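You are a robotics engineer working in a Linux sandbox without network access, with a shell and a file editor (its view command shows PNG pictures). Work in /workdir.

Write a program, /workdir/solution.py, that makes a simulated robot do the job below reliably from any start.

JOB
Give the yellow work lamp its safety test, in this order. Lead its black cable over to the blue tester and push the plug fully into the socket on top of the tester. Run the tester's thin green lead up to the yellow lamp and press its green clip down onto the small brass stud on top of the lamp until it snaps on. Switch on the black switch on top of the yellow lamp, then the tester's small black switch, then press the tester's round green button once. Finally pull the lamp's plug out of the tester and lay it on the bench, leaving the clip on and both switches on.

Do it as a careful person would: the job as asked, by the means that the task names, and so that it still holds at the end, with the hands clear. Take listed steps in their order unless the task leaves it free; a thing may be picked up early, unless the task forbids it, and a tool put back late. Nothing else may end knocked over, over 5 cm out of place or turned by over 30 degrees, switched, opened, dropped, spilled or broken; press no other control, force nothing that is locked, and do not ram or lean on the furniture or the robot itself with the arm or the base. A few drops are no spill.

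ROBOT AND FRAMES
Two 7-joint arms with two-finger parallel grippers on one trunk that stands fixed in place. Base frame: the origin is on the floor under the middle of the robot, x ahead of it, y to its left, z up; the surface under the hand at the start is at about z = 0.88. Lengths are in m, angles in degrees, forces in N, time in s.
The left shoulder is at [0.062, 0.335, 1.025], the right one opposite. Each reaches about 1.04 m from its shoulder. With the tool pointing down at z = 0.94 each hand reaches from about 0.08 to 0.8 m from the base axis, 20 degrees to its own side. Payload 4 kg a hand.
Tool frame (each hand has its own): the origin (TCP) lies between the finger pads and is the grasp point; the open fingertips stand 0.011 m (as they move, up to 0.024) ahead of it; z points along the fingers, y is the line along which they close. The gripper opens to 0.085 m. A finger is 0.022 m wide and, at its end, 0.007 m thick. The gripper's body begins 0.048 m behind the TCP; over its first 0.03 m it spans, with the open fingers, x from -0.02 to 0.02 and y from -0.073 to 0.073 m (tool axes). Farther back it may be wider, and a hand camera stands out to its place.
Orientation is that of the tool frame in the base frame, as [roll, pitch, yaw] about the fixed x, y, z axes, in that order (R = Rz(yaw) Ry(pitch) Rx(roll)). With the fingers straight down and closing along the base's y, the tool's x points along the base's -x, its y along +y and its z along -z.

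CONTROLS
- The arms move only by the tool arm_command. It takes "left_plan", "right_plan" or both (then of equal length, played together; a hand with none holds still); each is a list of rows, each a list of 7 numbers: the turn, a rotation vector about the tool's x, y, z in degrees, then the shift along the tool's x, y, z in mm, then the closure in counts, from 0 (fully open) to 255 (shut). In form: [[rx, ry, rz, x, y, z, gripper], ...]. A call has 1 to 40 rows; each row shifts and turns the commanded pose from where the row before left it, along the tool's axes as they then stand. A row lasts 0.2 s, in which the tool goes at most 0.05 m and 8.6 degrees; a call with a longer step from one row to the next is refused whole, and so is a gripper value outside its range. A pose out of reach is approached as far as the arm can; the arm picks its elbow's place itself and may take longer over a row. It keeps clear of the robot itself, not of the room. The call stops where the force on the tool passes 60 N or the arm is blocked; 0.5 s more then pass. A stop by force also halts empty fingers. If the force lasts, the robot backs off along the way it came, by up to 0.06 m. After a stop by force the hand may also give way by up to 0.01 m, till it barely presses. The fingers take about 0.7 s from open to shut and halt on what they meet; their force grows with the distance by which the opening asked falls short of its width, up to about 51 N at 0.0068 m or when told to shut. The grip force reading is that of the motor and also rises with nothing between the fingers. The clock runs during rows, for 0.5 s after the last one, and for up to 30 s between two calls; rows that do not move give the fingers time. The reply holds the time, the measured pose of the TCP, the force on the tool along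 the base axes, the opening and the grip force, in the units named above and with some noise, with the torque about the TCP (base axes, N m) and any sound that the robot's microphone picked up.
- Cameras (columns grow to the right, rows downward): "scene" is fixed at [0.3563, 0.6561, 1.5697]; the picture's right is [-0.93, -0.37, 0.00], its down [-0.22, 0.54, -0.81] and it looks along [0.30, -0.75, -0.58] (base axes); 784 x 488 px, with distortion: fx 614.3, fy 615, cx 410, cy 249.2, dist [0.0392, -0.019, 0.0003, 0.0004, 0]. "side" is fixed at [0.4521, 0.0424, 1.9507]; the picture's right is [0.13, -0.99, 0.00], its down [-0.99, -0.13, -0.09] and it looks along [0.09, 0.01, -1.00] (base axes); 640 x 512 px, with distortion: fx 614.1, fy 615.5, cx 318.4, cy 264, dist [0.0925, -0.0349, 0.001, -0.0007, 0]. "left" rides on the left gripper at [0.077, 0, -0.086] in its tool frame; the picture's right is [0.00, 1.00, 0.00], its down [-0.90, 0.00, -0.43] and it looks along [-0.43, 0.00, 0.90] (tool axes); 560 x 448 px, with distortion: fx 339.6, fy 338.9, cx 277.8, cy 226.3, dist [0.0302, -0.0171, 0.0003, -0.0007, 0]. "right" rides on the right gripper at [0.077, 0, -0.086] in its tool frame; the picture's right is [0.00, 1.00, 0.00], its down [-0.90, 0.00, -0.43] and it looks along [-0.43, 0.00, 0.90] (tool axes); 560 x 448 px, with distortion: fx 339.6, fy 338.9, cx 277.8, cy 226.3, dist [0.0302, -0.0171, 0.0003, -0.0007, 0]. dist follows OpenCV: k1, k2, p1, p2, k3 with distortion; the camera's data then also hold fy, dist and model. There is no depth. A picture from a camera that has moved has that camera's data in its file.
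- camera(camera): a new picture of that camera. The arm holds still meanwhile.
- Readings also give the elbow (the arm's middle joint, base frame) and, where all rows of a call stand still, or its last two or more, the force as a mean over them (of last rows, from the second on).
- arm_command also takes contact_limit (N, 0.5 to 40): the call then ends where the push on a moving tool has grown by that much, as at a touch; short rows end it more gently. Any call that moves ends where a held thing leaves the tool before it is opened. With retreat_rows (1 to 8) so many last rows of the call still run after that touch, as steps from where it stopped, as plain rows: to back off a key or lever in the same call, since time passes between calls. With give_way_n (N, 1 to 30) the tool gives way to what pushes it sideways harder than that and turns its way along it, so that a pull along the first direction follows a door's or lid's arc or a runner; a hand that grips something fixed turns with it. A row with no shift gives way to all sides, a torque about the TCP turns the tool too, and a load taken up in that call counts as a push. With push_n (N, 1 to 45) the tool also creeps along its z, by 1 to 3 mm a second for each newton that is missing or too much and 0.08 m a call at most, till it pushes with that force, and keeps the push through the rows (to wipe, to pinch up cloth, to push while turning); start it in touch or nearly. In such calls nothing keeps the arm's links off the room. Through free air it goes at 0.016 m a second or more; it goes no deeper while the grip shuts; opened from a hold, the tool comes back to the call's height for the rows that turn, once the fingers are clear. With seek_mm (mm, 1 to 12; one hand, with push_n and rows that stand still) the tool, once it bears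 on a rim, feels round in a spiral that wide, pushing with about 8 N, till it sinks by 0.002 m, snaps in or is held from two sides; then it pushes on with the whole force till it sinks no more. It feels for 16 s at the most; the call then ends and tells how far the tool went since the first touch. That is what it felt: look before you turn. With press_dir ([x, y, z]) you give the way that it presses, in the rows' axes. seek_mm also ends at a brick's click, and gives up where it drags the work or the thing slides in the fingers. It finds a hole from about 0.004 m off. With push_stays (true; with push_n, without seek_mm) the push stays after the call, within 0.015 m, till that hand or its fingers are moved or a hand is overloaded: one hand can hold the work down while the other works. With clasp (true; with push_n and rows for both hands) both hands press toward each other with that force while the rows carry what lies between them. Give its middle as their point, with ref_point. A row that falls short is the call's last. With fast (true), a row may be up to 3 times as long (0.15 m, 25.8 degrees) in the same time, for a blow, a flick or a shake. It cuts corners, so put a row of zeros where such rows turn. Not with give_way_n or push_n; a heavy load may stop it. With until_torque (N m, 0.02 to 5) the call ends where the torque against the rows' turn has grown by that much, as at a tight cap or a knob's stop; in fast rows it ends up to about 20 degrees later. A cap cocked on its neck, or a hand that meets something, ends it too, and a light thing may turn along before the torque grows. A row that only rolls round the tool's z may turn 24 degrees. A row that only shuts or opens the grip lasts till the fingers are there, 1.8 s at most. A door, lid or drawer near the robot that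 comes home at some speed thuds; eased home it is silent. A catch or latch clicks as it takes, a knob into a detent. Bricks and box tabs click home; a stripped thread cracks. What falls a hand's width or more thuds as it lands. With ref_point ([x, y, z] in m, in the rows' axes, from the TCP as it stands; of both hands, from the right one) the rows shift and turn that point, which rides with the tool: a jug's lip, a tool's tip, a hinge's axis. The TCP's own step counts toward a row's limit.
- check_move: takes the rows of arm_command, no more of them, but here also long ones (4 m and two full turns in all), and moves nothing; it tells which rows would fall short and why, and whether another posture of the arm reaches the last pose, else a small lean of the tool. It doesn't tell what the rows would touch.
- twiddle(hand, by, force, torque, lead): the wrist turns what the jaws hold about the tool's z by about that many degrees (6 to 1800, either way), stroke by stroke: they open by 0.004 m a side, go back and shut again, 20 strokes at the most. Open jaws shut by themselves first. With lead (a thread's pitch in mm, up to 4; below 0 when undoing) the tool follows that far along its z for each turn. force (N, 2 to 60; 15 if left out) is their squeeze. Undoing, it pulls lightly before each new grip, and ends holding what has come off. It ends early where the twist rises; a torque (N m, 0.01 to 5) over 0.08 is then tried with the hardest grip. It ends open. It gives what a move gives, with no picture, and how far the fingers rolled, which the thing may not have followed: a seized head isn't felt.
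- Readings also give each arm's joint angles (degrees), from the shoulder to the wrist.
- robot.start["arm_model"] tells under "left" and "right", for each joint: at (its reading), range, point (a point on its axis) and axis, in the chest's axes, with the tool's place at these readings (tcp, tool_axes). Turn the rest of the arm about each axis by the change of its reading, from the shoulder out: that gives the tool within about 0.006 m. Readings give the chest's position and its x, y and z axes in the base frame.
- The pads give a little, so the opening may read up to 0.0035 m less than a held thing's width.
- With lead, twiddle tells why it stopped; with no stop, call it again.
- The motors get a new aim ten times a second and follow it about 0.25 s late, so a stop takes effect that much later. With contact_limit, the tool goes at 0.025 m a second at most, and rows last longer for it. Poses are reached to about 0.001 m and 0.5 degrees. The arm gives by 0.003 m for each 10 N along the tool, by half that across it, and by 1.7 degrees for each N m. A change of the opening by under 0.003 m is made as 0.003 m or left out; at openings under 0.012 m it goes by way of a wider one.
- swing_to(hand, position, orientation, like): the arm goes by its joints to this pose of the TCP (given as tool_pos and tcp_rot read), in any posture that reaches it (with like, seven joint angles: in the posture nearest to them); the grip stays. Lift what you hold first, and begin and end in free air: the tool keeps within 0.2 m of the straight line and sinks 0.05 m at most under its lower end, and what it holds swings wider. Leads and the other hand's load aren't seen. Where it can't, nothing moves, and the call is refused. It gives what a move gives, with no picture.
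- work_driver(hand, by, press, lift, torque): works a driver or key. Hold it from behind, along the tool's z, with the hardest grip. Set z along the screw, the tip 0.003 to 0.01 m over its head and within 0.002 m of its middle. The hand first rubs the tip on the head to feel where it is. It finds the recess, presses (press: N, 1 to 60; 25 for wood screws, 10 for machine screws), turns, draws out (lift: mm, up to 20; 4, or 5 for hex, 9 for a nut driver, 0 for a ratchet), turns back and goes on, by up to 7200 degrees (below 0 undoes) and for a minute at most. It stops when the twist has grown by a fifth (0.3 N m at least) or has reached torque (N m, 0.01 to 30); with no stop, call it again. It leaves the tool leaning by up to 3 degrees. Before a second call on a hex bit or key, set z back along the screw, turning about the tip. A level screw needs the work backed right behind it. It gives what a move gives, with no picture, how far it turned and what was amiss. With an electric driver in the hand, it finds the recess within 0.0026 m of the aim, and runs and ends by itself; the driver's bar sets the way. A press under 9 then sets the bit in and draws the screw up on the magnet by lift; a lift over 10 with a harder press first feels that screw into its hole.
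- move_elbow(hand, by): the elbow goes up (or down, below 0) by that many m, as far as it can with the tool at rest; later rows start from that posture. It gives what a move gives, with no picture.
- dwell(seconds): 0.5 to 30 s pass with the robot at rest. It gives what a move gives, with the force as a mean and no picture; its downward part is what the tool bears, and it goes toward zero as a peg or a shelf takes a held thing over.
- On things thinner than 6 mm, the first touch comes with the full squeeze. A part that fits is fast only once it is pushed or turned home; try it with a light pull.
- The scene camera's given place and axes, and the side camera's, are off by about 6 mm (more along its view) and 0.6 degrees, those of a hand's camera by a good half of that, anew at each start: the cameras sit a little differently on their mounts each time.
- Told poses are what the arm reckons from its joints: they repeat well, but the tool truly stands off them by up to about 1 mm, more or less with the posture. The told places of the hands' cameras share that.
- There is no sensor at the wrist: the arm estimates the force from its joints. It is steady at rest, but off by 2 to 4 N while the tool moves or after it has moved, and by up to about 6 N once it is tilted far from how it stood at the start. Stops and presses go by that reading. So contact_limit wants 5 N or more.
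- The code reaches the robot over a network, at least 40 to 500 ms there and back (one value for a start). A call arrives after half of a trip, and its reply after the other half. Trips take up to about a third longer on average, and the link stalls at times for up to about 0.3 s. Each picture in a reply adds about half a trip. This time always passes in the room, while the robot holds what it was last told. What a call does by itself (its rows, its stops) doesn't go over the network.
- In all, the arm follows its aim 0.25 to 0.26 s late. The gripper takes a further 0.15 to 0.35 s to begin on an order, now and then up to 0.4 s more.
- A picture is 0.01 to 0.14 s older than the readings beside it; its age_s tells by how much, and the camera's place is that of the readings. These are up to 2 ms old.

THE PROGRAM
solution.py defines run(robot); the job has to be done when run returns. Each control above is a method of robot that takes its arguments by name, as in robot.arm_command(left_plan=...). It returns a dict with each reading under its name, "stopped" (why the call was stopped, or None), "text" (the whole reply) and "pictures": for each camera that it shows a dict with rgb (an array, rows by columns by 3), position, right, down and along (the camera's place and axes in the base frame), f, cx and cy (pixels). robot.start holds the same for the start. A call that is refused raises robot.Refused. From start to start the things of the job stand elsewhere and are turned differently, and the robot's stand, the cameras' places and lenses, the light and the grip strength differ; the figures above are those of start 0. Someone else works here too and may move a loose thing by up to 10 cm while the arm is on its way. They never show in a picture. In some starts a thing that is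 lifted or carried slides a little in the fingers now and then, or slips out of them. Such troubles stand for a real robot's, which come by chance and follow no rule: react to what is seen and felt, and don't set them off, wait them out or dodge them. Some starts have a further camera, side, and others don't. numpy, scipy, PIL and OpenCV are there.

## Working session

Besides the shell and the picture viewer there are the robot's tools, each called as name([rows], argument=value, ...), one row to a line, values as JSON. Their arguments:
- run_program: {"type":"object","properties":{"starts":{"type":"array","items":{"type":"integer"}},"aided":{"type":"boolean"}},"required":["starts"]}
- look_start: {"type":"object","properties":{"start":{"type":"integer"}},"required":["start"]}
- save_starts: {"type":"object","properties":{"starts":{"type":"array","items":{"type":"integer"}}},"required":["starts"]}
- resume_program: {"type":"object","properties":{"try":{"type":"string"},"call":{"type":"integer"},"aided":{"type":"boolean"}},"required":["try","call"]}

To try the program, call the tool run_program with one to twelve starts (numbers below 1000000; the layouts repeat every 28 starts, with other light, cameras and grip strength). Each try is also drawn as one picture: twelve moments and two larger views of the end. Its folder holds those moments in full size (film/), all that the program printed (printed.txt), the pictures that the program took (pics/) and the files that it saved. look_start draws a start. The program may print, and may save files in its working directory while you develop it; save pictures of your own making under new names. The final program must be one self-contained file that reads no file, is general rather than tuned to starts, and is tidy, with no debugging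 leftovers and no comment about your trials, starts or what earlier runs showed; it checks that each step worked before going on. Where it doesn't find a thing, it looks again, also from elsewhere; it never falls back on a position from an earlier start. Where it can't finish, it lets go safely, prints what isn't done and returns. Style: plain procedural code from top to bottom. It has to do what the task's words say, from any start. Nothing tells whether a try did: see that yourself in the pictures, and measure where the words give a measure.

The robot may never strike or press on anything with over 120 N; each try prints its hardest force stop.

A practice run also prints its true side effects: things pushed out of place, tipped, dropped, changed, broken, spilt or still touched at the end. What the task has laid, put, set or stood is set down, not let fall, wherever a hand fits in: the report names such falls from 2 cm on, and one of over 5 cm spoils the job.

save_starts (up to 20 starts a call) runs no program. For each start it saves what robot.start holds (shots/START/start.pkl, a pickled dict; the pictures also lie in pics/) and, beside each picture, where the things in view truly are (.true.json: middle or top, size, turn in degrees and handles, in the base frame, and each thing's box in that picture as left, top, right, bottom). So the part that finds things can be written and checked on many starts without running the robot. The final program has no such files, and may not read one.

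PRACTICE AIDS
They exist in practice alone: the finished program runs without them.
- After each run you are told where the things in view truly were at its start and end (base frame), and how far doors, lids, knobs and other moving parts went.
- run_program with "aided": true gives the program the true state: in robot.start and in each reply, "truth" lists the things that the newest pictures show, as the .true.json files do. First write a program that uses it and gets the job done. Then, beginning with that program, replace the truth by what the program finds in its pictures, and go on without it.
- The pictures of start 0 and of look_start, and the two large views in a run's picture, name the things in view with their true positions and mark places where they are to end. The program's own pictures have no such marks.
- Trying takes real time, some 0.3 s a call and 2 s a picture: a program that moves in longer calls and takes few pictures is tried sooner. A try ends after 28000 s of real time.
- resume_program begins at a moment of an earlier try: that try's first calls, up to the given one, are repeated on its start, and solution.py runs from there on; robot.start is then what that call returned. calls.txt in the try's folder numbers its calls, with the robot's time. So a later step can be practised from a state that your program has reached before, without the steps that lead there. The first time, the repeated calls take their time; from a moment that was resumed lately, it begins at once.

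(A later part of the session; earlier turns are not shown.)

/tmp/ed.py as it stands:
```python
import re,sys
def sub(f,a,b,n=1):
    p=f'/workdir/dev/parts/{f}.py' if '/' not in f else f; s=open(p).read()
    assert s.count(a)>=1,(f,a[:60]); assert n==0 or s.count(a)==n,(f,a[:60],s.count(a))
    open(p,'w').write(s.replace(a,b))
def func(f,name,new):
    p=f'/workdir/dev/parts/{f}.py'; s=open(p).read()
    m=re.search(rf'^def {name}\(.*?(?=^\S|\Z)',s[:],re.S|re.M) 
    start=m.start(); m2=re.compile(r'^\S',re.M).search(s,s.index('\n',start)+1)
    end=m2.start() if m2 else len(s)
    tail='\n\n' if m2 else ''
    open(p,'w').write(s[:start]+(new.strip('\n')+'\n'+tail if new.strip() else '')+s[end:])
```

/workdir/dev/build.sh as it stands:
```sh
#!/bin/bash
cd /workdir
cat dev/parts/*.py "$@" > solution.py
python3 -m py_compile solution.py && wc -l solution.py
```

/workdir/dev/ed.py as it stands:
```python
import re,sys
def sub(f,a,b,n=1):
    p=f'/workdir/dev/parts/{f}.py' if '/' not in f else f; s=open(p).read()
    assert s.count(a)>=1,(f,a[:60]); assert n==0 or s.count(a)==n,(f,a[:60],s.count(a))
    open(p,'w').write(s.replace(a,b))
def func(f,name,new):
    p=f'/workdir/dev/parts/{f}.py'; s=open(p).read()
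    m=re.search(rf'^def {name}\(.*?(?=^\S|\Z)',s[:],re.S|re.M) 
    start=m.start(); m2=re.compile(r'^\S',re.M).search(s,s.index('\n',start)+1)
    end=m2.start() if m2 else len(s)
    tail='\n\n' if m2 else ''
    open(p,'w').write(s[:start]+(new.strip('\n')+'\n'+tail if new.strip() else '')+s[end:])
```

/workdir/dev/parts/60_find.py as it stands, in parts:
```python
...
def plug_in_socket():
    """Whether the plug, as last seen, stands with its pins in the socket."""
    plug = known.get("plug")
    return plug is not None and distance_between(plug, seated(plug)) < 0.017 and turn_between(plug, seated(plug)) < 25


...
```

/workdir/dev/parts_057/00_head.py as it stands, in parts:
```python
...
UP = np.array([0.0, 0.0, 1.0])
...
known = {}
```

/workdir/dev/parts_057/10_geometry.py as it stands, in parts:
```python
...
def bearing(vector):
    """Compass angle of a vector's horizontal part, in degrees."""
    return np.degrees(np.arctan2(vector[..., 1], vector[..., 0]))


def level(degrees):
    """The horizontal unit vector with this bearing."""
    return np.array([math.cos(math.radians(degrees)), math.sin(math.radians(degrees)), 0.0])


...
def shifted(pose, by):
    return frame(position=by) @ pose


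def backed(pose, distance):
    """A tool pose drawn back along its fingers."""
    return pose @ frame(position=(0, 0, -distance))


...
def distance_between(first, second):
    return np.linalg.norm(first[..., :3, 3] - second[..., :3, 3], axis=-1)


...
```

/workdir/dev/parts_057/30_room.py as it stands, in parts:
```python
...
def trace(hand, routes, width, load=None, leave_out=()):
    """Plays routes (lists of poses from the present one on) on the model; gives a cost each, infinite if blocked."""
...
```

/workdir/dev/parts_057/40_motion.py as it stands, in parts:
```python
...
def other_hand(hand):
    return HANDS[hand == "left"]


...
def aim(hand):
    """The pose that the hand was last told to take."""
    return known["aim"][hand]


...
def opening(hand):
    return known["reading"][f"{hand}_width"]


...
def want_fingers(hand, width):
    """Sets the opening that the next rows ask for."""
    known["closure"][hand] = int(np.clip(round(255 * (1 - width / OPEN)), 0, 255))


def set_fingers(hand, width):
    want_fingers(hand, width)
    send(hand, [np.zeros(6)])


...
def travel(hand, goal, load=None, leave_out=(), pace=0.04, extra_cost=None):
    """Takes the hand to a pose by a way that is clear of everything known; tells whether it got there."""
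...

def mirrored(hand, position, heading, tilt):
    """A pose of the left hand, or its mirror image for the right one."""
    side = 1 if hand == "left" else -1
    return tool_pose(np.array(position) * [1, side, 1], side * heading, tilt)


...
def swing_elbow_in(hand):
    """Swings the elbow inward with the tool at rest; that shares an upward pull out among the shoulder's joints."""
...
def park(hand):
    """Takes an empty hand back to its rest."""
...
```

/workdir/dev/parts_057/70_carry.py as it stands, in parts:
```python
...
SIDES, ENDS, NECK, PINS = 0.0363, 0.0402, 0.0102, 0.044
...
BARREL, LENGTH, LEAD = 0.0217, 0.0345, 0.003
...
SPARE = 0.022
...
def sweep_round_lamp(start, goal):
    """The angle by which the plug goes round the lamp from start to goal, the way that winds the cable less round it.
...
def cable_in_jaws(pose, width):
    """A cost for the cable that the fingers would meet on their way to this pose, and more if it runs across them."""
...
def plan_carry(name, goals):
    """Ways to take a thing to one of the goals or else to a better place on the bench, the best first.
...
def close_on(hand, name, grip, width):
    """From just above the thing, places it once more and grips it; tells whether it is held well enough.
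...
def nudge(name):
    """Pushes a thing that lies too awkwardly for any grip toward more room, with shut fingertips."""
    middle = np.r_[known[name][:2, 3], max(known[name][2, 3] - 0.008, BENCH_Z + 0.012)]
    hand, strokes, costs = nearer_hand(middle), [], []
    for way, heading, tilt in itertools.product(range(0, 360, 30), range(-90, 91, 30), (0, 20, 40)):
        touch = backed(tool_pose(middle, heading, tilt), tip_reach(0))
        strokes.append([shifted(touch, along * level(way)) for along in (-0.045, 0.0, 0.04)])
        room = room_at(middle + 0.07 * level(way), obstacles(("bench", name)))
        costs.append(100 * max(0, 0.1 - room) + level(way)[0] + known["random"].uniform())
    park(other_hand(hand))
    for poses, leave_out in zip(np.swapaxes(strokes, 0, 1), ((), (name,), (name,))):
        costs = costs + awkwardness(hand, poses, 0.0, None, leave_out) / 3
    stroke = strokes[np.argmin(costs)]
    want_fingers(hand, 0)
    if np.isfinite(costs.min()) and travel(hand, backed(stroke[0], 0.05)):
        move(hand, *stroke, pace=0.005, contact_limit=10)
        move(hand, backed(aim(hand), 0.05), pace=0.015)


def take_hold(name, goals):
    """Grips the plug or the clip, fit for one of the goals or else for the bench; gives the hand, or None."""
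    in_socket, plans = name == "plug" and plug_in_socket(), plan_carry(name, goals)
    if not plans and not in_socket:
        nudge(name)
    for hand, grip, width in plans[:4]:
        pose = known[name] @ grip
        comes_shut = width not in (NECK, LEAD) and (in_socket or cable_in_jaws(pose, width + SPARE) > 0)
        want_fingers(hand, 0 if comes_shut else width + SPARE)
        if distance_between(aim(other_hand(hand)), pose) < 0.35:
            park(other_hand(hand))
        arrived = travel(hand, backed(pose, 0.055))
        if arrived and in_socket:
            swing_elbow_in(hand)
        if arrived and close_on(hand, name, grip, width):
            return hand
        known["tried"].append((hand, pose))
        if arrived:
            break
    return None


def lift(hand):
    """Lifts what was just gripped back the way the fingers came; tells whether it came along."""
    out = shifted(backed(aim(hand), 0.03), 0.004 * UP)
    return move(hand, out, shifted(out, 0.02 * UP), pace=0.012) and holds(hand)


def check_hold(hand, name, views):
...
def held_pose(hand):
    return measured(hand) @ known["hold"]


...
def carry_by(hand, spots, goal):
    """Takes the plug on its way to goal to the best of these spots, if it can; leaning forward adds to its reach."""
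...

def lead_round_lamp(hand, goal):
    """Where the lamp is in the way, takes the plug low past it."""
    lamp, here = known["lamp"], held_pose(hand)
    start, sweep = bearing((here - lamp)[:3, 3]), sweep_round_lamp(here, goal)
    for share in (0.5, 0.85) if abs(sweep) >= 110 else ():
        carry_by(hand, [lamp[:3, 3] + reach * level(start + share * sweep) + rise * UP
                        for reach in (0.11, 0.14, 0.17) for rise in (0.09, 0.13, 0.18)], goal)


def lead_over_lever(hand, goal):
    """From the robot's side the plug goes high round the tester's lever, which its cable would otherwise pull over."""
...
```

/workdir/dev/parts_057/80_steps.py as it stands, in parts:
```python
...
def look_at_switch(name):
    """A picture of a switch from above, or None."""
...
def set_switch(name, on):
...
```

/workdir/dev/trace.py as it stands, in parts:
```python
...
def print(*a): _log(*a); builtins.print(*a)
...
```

View /tmp/a.png

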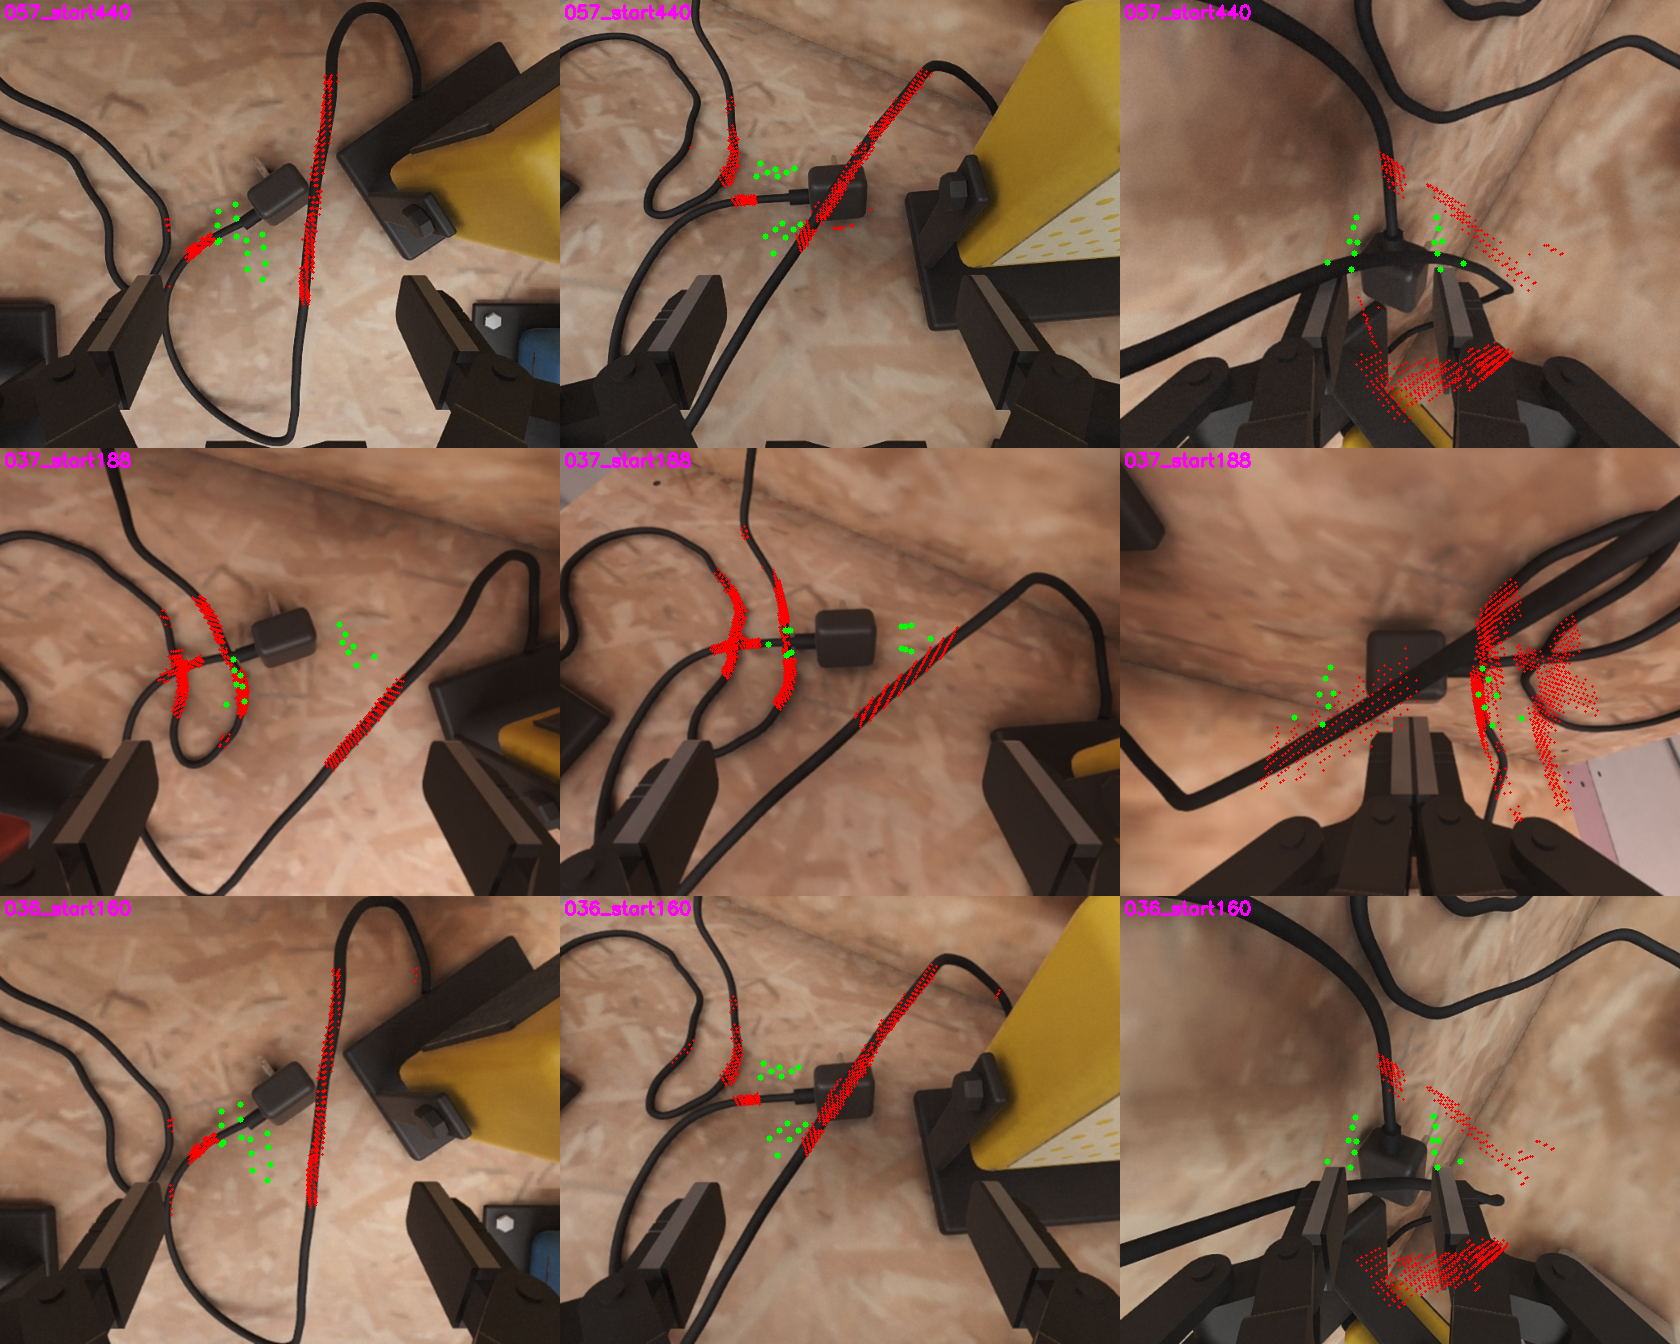

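```bash
cd /workdir; cp dev/parts_057/60_find.py dev/parts/60_find.py; cat dev/trace.py | head -90; cat dev/x_see.py; grep -n "hover_over" -B12 -A8 runs/057_start439/trace.txt | cut -c1-220 | head -70
```

```text
# ---- development tracing
import warnings; warnings.simplefilter("ignore")
import pickle, time as _time, builtins, traceback
_LINES = []
def _log(*a): _LINES.append(" ".join(map(str, a)))
def print(*a): _log(*a); builtins.print(*a)
LOG = {"views": [], "depth": 0}
def _short(x):
    if isinstance(x, np.ndarray) and x.shape == (4, 4):
        return f"[{np.round(x[:3, 3] * 1000, 1).tolist()} {np.round(Rotation.from_matrix(x[:3, :3]).as_euler('xyz', degrees=True), 1).tolist()}]"
    if isinstance(x, np.ndarray): return str(np.round(x, 3).tolist()) if x.size < 7 else f"arr{x.shape}"
    if isinstance(x, dict): return f"v{x.get('id')}" if 'rgb' in x else 'dict'
    if isinstance(x, (list, tuple)): return "(" + ",".join(_short(y) for y in x[:3]) + (f"..{len(x)})" if len(x) > 3 else ")")
    if isinstance(x, float): return f"{x:.3f}"
    return 'fn' if callable(x) else str(x)
def _say(*a): _log(f"{known['reading']['time_s']:6.1f}", "  " * LOG["depth"], *a)
def _wrap(name, enter=True):
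    f = globals()[name]
    def g(*a, **k):
        if enter: _say(name, *[_short(x) for x in a]); LOG["depth"] += 1
        t = _time.process_time()
        try: r = f(*a, **k)
        finally:
            if enter: LOG["depth"] -= 1
        if not (name == 'fit' and LOG.get('quiet')):
            _say(name, *([] if enter else [_short(x) for x in a if not (isinstance(x, tuple) and len(x) in (3, 6))][:3]), "->", _short(r), *([f"cpu {_time.process_time() - t:.1f}"] if _time.process_time() - t > 0.5 else []))
        return r
    globals()[name] = g
_pose_in = pose_in
def pose_in(*a):
    LOG['quiet'] = True
    try: return _pose_in(*a)
    finally: LOG['quiet'] = False
for _n in "nudge spread_cable bring_in_low check_hold swing_elbow_in close_on still_on still_off check_switches lead_over_lever carry_by pull_plug map_cable survey find_tester find_lamp find_loose check_lamp take_hold lay_down insert_plug push_plug_home snap_clip push_lever look_at_switch turn_lever lead_round_lamp set_switch run_test press_on_plug put_away unplug".split(): _wrap(_n)
for _n in "best_find fit pose_in likely_places plan_carry best_goal lever_is_over socket_is_filled clip_is_on stud_evidence cable_near travel settle_at".split(): _wrap(_n, False)
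_mw = measure_winding
def measure_winding(views):
    _mw(views); _say('WINDING', round(known['winding']))
_move = move
def move(hand, *poses, **k):
    q = joints(hand)[None]; a = arm_chain(hand, q)[0][0]
    if len(poses) == 3 and 'contact_limit' not in k:
        for p in poses:
            for g in between(a, p, np.arange(1, 16) / 15): q = step_joints(hand, q, g[None], 3)
            a = p
    r = _move(hand, *poses, **k)
    if len(poses) == 3 and 'contact_limit' not in k:
        e = np.linalg.norm(arm_chain(hand, q)[1][0, 3] - arm_chain(hand, joints(hand)[None])[1][0, 3])
        if e > 0.03: _say('ELBOW OFF', round(e, 3), 'predicted', np.round(q[0]).astype(int).tolist())
    return r
_display = display
def display(hand):
    d = _display(hand); _say('display', round(float(d @ LOG.get('d', d)), 2)); LOG['d'] = d; return d
class _Spy:
    def __init__(self, robot): self.r = robot; self.Refused = robot.Refused; self.start = robot.start; self.n = 0
    def __getattr__(self, name):
        def call(**k):
            self.n += 1
            r = getattr(self.r, name)(**k)
            if name == 'camera':
                LOG['truth'] = r.get('truth', []); return r
            hs = [h for h in HANDS if h + '_plan' in k or k.get('hand') == h] or ['left']; h = hs[0]
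            extra = [l[:60] for l in r['text'].split('\n') if l and not l.startswith(('left_', 'right_', 'left joints', 'right joints', 'chest', 'time_s', 'stops so'))]
            _log(f"{r['time_s']:6.1f}", "  " * LOG["depth"], f"#{self.n}", name[:5], ''.join(x[0].upper() for x in hs), len(k.get(h + '_plan', [])), {a: b for a, b in k.items() if a in ('push_n', 'seek_mm', 'contact_limit')} or '',
                  np.round(np.array(r[h + '_tool_pos']) * 1000, 1).tolist(), r[h + '_tcp_rot'], 'q', np.round(r[h + '_joint angles']).astype(int).tolist(), 'F', r[h + '_wrist_force'], 'w', r[h + '_width'], extra or '')
            return r
        return call
_take_picture = take_picture
def take_picture(camera):
    v = _take_picture(camera); v['id'] = known['robot'].n; v['truth'] = LOG.get('truth'); LOG['views'].append(v)
    ts = [f"{t['name'].split()[-1]} {t['centre']} y{t.get('yaw')} t{t.get('tilt')}" for t in v['truth'] or [] if t['name'] in ('yellow task lamp plug', 'green earth clip', 'yellow task lamp')]
    _say(f"#{v['id']} pic", camera, *(ts if LOG['depth'] != 1 or 'tester' in known else []))
    return v
_run = run
def run(robot):
    try: _run(_Spy(robot))
    finally:
        open('trace.txt', 'w').write("\n".join(_LINES) + "\n")
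        keep = lambda v: {k: x for k, x in v.items() if k not in ('black', 'yellow', 'green', 'blue', 'red', 'rgb')}
        pickle.dump({'views': [keep(v) for v in LOG['views']], 'known': {k: x for k, x in known.items() if k not in ('robot', 'survey', 'reading')}}, open('views.pkl', 'wb'))

# ---- development: pictures round the way over the lever; stop once plugged in
_carry_by2, _bring2 = carry_by, bring_in_low
def _snap():
    for c in known["fixed cameras"] + list(HANDS): take_picture(c)
def carry_by(*a):
    _carry_by2(*a); _snap()
def bring_in_low(*a):
    r = _bring2(*a); _snap(); return r
def clip_on():
    look_at_switch("tester"); return False
```

```bash
cd /workdir; grep -n "press_on_plug" -B14 -A10 runs/057_start439/trace.txt | cut -c1-230 | head -60; echo; cat runs/03[89]*/trace.txt | grep -o " w 0\.00[0-9]*" | sort | uniq -c | sort -k3 | head -30
```

```text
202- 222.5    push_plug_home right
203- 225.2      #93 arm_c R 14 {'contact_limit': 8} [528.5, -194.6, 1015.5] [-179.5, 38.6, -179.5] q [1, 9, -29, 118, 51, 28, 112] F [1.1, -0.3, 2.7] w 0.0364 ['stopped in row 9 (right hand): the force on the tool changed']
204- 227.4      #94 arm_c R 7 {'push_n': 25} [528.2, -194.8, 1010.1] [-179.6, 39.5, -179.5] q [2, 9, -27, 120, 56, 26, 107] F [-8.7, -6.7, 24.9] w 0.036 
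205- 229.6      #95 arm_c R 7 {'push_n': 45} [528.1, -194.2, 1006.7] [-179.4, 40.3, -179.6] q [4, 10, -26, 120, 60, 26, 102] F [-10.6, -7.0, 40.5] w 0.036 
206- 231.9      #96 arm_c R 7  [528.4, -194.3, 1005.2] [-179.6, 40.8, -179.8] q [5, 10, -25, 121, 62, 25, 100] F [-11.3, -6.9, 46.6] w 0.036 
207- 233.7      #97 arm_c R 5 {'push_n': 2} [529.8, -194.3, 1006.1] [-179.6, 38.4, -179.8] q [2, 10, -28, 119, 54, 27, 109] F [0.7, -0.7, 1.3] w 0.036 
208- 235.3      #98 arm_c R 1  [529.9, -193.9, 1006.5] [-179.7, 38.4, -179.8] q [2, 10, -28, 118, 54, 27, 109] F [2.0, 0.8, 2.2] w 0.0516 
209- 237.3      #99 arm_c R 6  [502.5, -193.6, 1056.3] [-179.6, 38.4, -179.9] q [-2, 2, -32, 116, 37, 33, 125] F [3.3, 1.5, 0.2] w 0.052 
210- 237.3    push_plug_home -> True
211- 237.3  insert_plug -> True cpu 5.2
212- 237.3  #100 pic left
213- 237.3  #101 pic right
214- 237.3  WINDING 54
215- 237.3  fit (v100,v101) [[550.2, -194.6, 991.7] [0.0, 0.2, 89.8]] (16,10,6..5) -> ([[550.3, -194.5, 991.0] [-2.3, 0.6, 89.2]],0.631)
216: 237.3  press_on_plug
217- 243.5    #102 arm_c L 17  [418.7, 360.0, 1270.0] [179.9, -35.2, 0.1] q [-7, -16, 2, 89, -5, 73, 9] F [0.9, -0.6, -1.6] w 0.0853 
218- 243.5    travel left [[420.0, 360.0, 1270.0] [180.0, -35.0, 0.0]] -> True
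219- 250.2    #103 arm_c R 27  [549.6, -194.4, 1079.0] [180.0, -0.1, -14.8] q [12, 28, -6, 64, 3, 88, -32] F [2.0, 2.1, 2.1] w 0.0044 
220- 250.2    travel right [[549.8, -194.3, 1078.4] [180.0, 0.0, -15.0]] -> True
221- 251.8    #104 arm_c R 4  [549.4, -193.8, 1039.7] [180.0, -0.1, -14.8] q [12, 28, -6, 71, 3, 81, -32] F [0.8, 1.0, 1.1] w 0.0044 
222- 253.7    #105 arm_c R 12 {'contact_limit': 10} [549.6, -194.6, 1035.0] [179.9, 0.0, -14.8] q [12, 28, -6, 71, 3, 81, -32] F [-1.0, -1.3, 4.4] w 0.0044 ['stopped in row 5 (right hand): the force on the tool changed']
223- 255.9    #106 arm_c R 7 {'push_n': 25} [549.9, -192.0, 1029.5] [-179.6, -0.4, -14.7] q [12, 28, -6, 72, 3, 79, -32] F [-3.5, 2.7, 24.9] w 0.0044 
224- 258.1    #107 arm_c R 7 {'push_n': 45} [549.8, -192.1, 1025.2] [-179.4, -0.8, -14.8] q [12, 28, -6, 74, 3, 78, -32] F [-4.2, 0.0, 43.6] w 0.0044 ['heard: snap']
225- 260.0    #108 arm_c R 5 {'push_n': 2} [550.0, -193.9, 1025.4] [180.0, 0.0, -14.8] q [12, 29, -6, 72, 3, 79, -32] F [0.5, 1.1, 1.6] w 0.0044 
226- 261.8    #109 arm_c R 5  [550.3, -193.0, 1093.5] [-179.8, 0.0, -14.6] q [12, 28, -5, 61, 2, 91, -32] F [3.7, 2.5, -3.5] w 0.0044 
227: 261.8  press_on_plug -> None cpu 1.1
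228- 261.8  #110 pic left
229- 261.8  #111 pic right
230- 261.8  WINDING 55
231- 261.8  socket_is_filled (v110,v111) -> True
232-Done: plug the lamp into the tester
233- 261.8  still_off
234- 261.8  still_off -> True
235-Done: keep both switches off till the clip is on
236- 261.8  look_at_switch tester
237- 264.9    #112 arm_c R 3  [550.3, -193.1, 1093.6] [-179.9, 0.0, -14.7] q [12, 28, -5, 61, 2, 91, -32] F [3.5, 2.2, -3.3] w 0.0044 

     10  w 0.0079
     11  w 0.008
      6  w 0.0081
      2  w 0.0082
```

```bash
cd /workdir; diff <(sed -n '/^def lead_round_lamp/,/^def lay_down/p' dev/parts_050/70_carry.py) <(sed -n '/^def carry_by/,/^def lay_down/p' dev/parts/70_carry.py); for d in runs/057*; do echo $d; grep -A14 "lead_round_lamp [lr]" $d/trace.txt | grep -E "lead_round|carry_by [lr]|travel" | cut -c1-200|head -8; done; cat dev/lampmove.py
```

```text
0a1,11
> def carry_by(hand, spots, goal):
>     """Takes the plug on its way to goal to the best of these spots, if it can; leaning forward adds to its reach."""
>     here = held_pose(hand)
>     poses = np.array([frame(turn((0, 1, 0), -lean) @ pose[:3, :3], spot)
>                       for pose in between(here, goal, np.linspace(0, 1, 5)) for lean in (0, 15, 30) for spot in spots])
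>     costs = awkwardness(hand, poses @ inverse(known["hold"]), opening(hand), load_of("plug", known["hold"]))
>     costs += 5 * poses[:, 2, 3] + turn_between(poses, here) / 200
>     if holds(hand) and np.isfinite(costs.min()):
>         carry(hand, "plug", poses[np.argmin(costs)])
> 
> 
5,12c16,25
<     if abs(sweep) >= 110:
<         halfway = np.array([frame(pose[:3, :3], lamp[:3, 3] + reach * level(start + sweep / 2) + rise * UP)
<                             for pose in between(here, goal, (0, 0.25, 0.5, 0.75, 1))
<                             for reach in (0.11, 0.14, 0.17) for rise in (0.09, 0.13)])
<         costs = awkwardness(hand, halfway @ inverse(known["hold"]), opening(hand), load_of("plug", known["hold"]))
<         costs += 5 * halfway[:, 2, 3] + turn_between(halfway, here) / 200
<         if np.isfinite(costs.min()):
<             carry(hand, "plug", halfway[np.argmin(costs)])
---
>     for share in (0.5, 0.85) if abs(sweep) >= 110 else ():
>         carry_by(hand, [lamp[:3, 3] + reach * level(start + share * sweep) + rise * UP
>                         for reach in (0.11, 0.14, 0.17) for rise in (0.09, 0.13, 0.18)], goal)
> 
> 
> def lead_over_lever(hand, goal):
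>     """From the robot's side the plug goes high round the tester's lever, which its cable would otherwise pull over."""
>     if (inverse(known["tester"]) @ held_pose(hand))[0, 3] < TESTER_PIVOT[0]:
>         for x in (-0.1, 0.05):
>             carry_by(hand, [placed(known["tester"], (x, y, z)) for y in (0.23, 0.19) for z in (0.16, 0.2)], goal)
runs/057_start127
  58.6    lead_round_lamp left [[599.1, -245.1, 988.9] [0.0, 0.0, 89.9]]
  58.6      carry_by left ([0.821, 0.028, 0.97],[0.821, 0.028, 1.01],[0.821, 0.028, 1.06]..9) [[599.1, -245.1, 988.9] [0.0, 0.0, 89.9]]
  63.5        travel left [[831.5, -17.6, 1022.5] [135.7, -2.0, 83.2]] [[0.035, -0.003, 0.022, 0.028]] -> True
  63.5      carry_by left ([0.73, -0.036, 0.97],[0.73, -0.036, 1.01],[0.73, -0.036, 1.06]..9) [[599.1, -245.1, 988.9] [0.0, 0.0, 89.9]]
  66.9        travel left [[719.0, -129.3, 982.3] [135.5, -2.2, 83.3]] [[0.035, -0.003, 0.022, 0.028]] -> True
 155.1    lead_round_lamp right [[599.1, -245.1, 988.9] [0.0, 0.0, 89.9]]
 155.1    lead_round_lamp -> None
 155.1      carry_by right ([0.5, -0.015, 1.04],[0.5, -0.015, 1.08],[0.499, -0.055, 1.04]..4) [[599.1, -245.1, 988.9] [0.0, 0.0, 89.9]]
runs/057_start155
  60.2    lead_round_lamp left [[601.4, -244.4, 988.9] [0.0, 0.0, 89.8]]
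  60.2      carry_by left ([0.818, 0.03, 0.97],[0.818, 0.03, 1.01],[0.818, 0.03, 1.06]..9) [[601.4, -244.4, 988.9] [0.0, 0.0, 89.8]]
  67.7        travel left [[828.6, -15.4, 1022.9] [136.0, -1.8, 83.0]] [[0.035, -0.003, 0.022, 0.028]] -> True
  67.7      carry_by left ([0.729, -0.034, 0.97],[0.729, -0.034, 1.01],[0.729, -0.034, 1.06]..9) [[601.4, -244.4, 988.9] [0.0, 0.0, 89.8]]
  71.3        travel left [[717.9, -127.6, 982.8] [135.9, -1.9, 83.1]] [[0.035, -0.003, 0.022, 0.028]] -> True
 146.5    lead_round_lamp right [[601.4, -244.4, 988.9] [0.0, 0.0, 89.8]]
 146.5    lead_round_lamp -> None
 146.5      carry_by right ([0.502, -0.014, 1.04],[0.502, -0.014, 1.08],[0.502, -0.054, 1.04]..4) [[601.4, -244.4, 988.9] [0.0, 0.0, 89.8]]
runs/057_start435
  60.9    lead_round_lamp left [[599.0, -243.6, 989.0] [-0.0, 0.0, 90.0]]
  60.9      carry_by left ([0.815, 0.03, 0.97],[0.815, 0.03, 1.01],[0.815, 0.03, 1.06]..9) [[599.0, -243.6, 989.0] [-0.0, 0.0, 90.0]]
  65.7        travel left [[825.2, -16.7, 1022.7] [136.0, -2.0, 83.3]] [[0.035, -0.003, 0.022, 0.028]] -> True
  65.7      carry_by left ([0.725, -0.034, 0.97],[0.725, -0.034, 1.01],[0.725, -0.034, 1.06]..9) [[599.0, -243.6, 989.0] [-0.0, 0.0, 90.0]]
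  70.0        travel left [[714.7, -127.7, 982.6] [136.0, -2.2, 83.3]] [[0.035, -0.003, 0.022, 0.028]] -> True
 144.0    lead_round_lamp right [[599.0, -243.6, 989.0] [-0.0, 0.0, 90.0]]
 144.0    lead_round_lamp -> None
 144.0      carry_by right ([0.499, -0.014, 1.04],[0.499, -0.013, 1.08],[0.499, -0.054, 1.04]..4) [[599.0, -243.6, 989.0] [-0.0, 0.0, 90.0]]
runs/057_start439
  82.1    lead_round_lamp left [[549.6, -194.2, 988.9] [-0.0, 0.1, 90.1]]
  82.1      carry_by left ([0.647, 0.148, 0.97],[0.647, 0.148, 1.01],[0.647, 0.148, 1.06]..9) [[549.6, -194.2, 988.9] [-0.0, 0.1, 90.1]]
  85.4        travel left [[614.2, 161.6, 984.6] [179.4, -21.7, -16.0]] [[-0.002, 0.0, 0.019, 0.028]] -> True
  85.4      carry_by left ([0.655, 0.044, 0.97],[0.655, 0.044, 1.01],[0.655, 0.044, 1.06]..9) [[549.6, -194.2, 988.9] [-0.0, 0.1, 90.1]]
  90.1        travel left [[623.8, 30.1, 1024.6] [179.4, -21.5, -15.9]] [[-0.002, 0.0, 0.019, 0.028]] -> True
 195.0    lead_round_lamp right [[549.6, -194.2, 988.9] [-0.0, 0.1, 90.1]]
 195.0    lead_round_lamp -> None
 207.2      travel right [[529.6, -84.2, 1013.5] [-179.9, 40.0, -179.8]] [[-0.004, 0.0, 0.026, 0.028]] -> True cpu 0.6
runs/057_start440
  78.3    lead_round_lamp right [[549.4, -244.8, 989.0] [0.0, -0.0, 90.1]]
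  78.3      carry_by right ([0.655, 0.025, 0.97],[0.655, 0.025, 1.01],[0.655, 0.025, 1.06]..9) [[549.4, -244.8, 989.0] [0.0, -0.0, 90.1]]
  81.4        travel right [[612.5, 63.2, 995.8] [152.5, 2.0, 87.4]] [[-0.031, 0.003, 0.034, 0.028]] -> True
  81.4      carry_by right ([0.671, -0.051, 0.97],[0.671, -0.051, 1.01],[0.671, -0.051, 1.06]..9) [[549.4, -244.8, 989.0] [0.0, -0.0, 90.1]]
  85.4        travel right [[657.6, -16.6, 995.8] [152.5, 2.0, 87.7]] [[-0.031, 0.003, 0.034, 0.028]] -> True
 277.4    lead_round_lamp right [[549.4, -244.8, 989.0] [0.0, -0.0, 90.1]]
 277.4    lead_round_lamp -> None
 288.4      travel right [[718.1, -169.2, 931.0] [-160.7, -38.4, 32.7]] [[0.028, 0.005, 0.039, 0.028]] -> False cpu 1.1
import sys,re,glob,pickle,numpy as np,ast,collections
# how far the lamp moved in traced runs, from the program's own fits (or truth)
first={}
rows=[]
for d in sorted(glob.glob('runs/03[5-9]_*'))+sys.argv[1:]:
    try: V=pickle.load(open(d+'/views.pkl','rb'))
    except Exception: continue
    s=int(d.split('start')[1]); L=s%28
    t=None
    for f in glob.glob(f'shots/{L}/pics/*.true.json'):
        import json
        J=json.load(open(f)); J=J['things'] if isinstance(J,dict) and 'things' in J else J
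        for x in J:
            if isinstance(x,dict) and x.get('name')=='yellow task lamp': t=x
    lamp=V['known'].get('lamp')
    if t is None or lamp is None: print(d,'?'); continue
    c=np.array(t['centre']); dy=(np.degrees(np.arctan2(lamp[1,0],lamp[0,0]))-t['yaw']+180)%360-180
    rows.append((L,d[5:],np.linalg.norm(lamp[:2,3]-c[:2])*100,dy))
for r in sorted(rows):
    if r[2]>1.2 or abs(r[3])>8: print('L%d %s %.1f cm %.0f deg'%r)
print(len(rows))
```

```bash
cd /workdir; cat > /tmp/e2.py <<'E'
import sys; sys.path.insert(0,'/workdir/dev')
from ed import *
func('70_carry','lead_round_lamp','''
def lead_round_lamp(hand, goal):
    """Where the lamp is in the way, takes the plug low past it, and on the wall's side well round it."""
    lamp, here = known["lamp"], held_pose(hand)
    start, sweep = bearing((here - lamp)[:3, 3]), sweep_round_lamp(here, goal)
    shares = (0.5, 0.85) if level(start + sweep / 2)[0] > 0 else (0.5,)
    for share in shares if abs(sweep) >= 110 else ():
        carry_by(hand, [lamp[:3, 3] + reach * level(start + share * sweep) + rise * UP
                        for reach in (0.11, 0.14, 0.17) for rise in (0.09, 0.13, 0.18)], goal)
''')
sub('40_motion','''def mirrored(hand''','''def shut_empty(hand):
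    """Shuts the fingers on nothing, and tells whether it could: a cable that they catch is let go and left behind."""
    for _ in range(3):
        set_fingers(hand, 0)
        if opening(hand) < 0.0015:
            return True
        set_fingers(hand, 0.03)
        travel(hand, shifted(backed(aim(hand), 0.04), 0.03 * UP), pace=0.02)
    return False


def mirrored(hand''')
sub('80_steps','''        want_fingers(hand, 0)
        if travel(hand, shifted(pose, 0.05 * UP)):''','''        if shut_empty(hand) and travel(hand, shifted(pose, 0.05 * UP)):''')
sub('70_carry','''    want_fingers(hand, 0)
    if np.isfinite(costs.min()) and travel(hand, backed(stroke[0], 0.05)):''','''    if np.isfinite(costs.min()) and shut_empty(hand) and travel(hand, backed(stroke[0], 0.05)):''')
func('70_carry','take_hold','''
def take_hold(name, goals):
    """Grips the plug or the clip, fit for one of the goals or else for the bench; gives the hand, or None.

    The hand comes down from above, so as not to sweep into a loop of the cable.
    """
    in_socket, plans = name == "plug" and plug_in_socket(), plan_carry(name, goals)
    if not plans and not in_socket:
        nudge(name)
    for hand, grip, width in plans[:4]:
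        pose = known[name] @ grip
        comes_shut = width not in (NECK, LEAD) and (in_socket or cable_in_jaws(pose, width + SPARE) > 0)
        if not (comes_shut and shut_empty(hand)):
            want_fingers(hand, width + SPARE)
        if distance_between(aim(other_hand(hand)), pose) < 0.35:
            park(other_hand(hand))
        if name == "plug" and not in_socket:
            travel(hand, shifted(backed(pose, 0.055), 0.07 * UP))
        arrived = travel(hand, backed(pose, 0.055))
        if arrived and in_socket:
            swing_elbow_in(hand)
        if arrived and close_on(hand, name, grip, width):
            return hand
        known["tried"].append((hand, pose))
        if arrived:
            break
    return None
''')
sub('/workdir/dev/trace.py','"nudge spread_cable','"shut_empty nudge spread_cable')
E
python3 /tmp/e2.py; cat > dev/x_early.py <<'E'


# ---- development: both switches put on early, to see that they are put off again; stop after that
_plug_in3 = plug_in
def plug_in():
    r = _plug_in3()
    if r:
        print("early", set_switch("tester", True), set_switch("lamp", True))
    return r
def clip_on():
    for n in ("tester", "lamp"): look_at_switch(n)
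    return False
E
dev/build.sh dev/trace.py dev/x_early.py
```

```text
2272 solution.py
```

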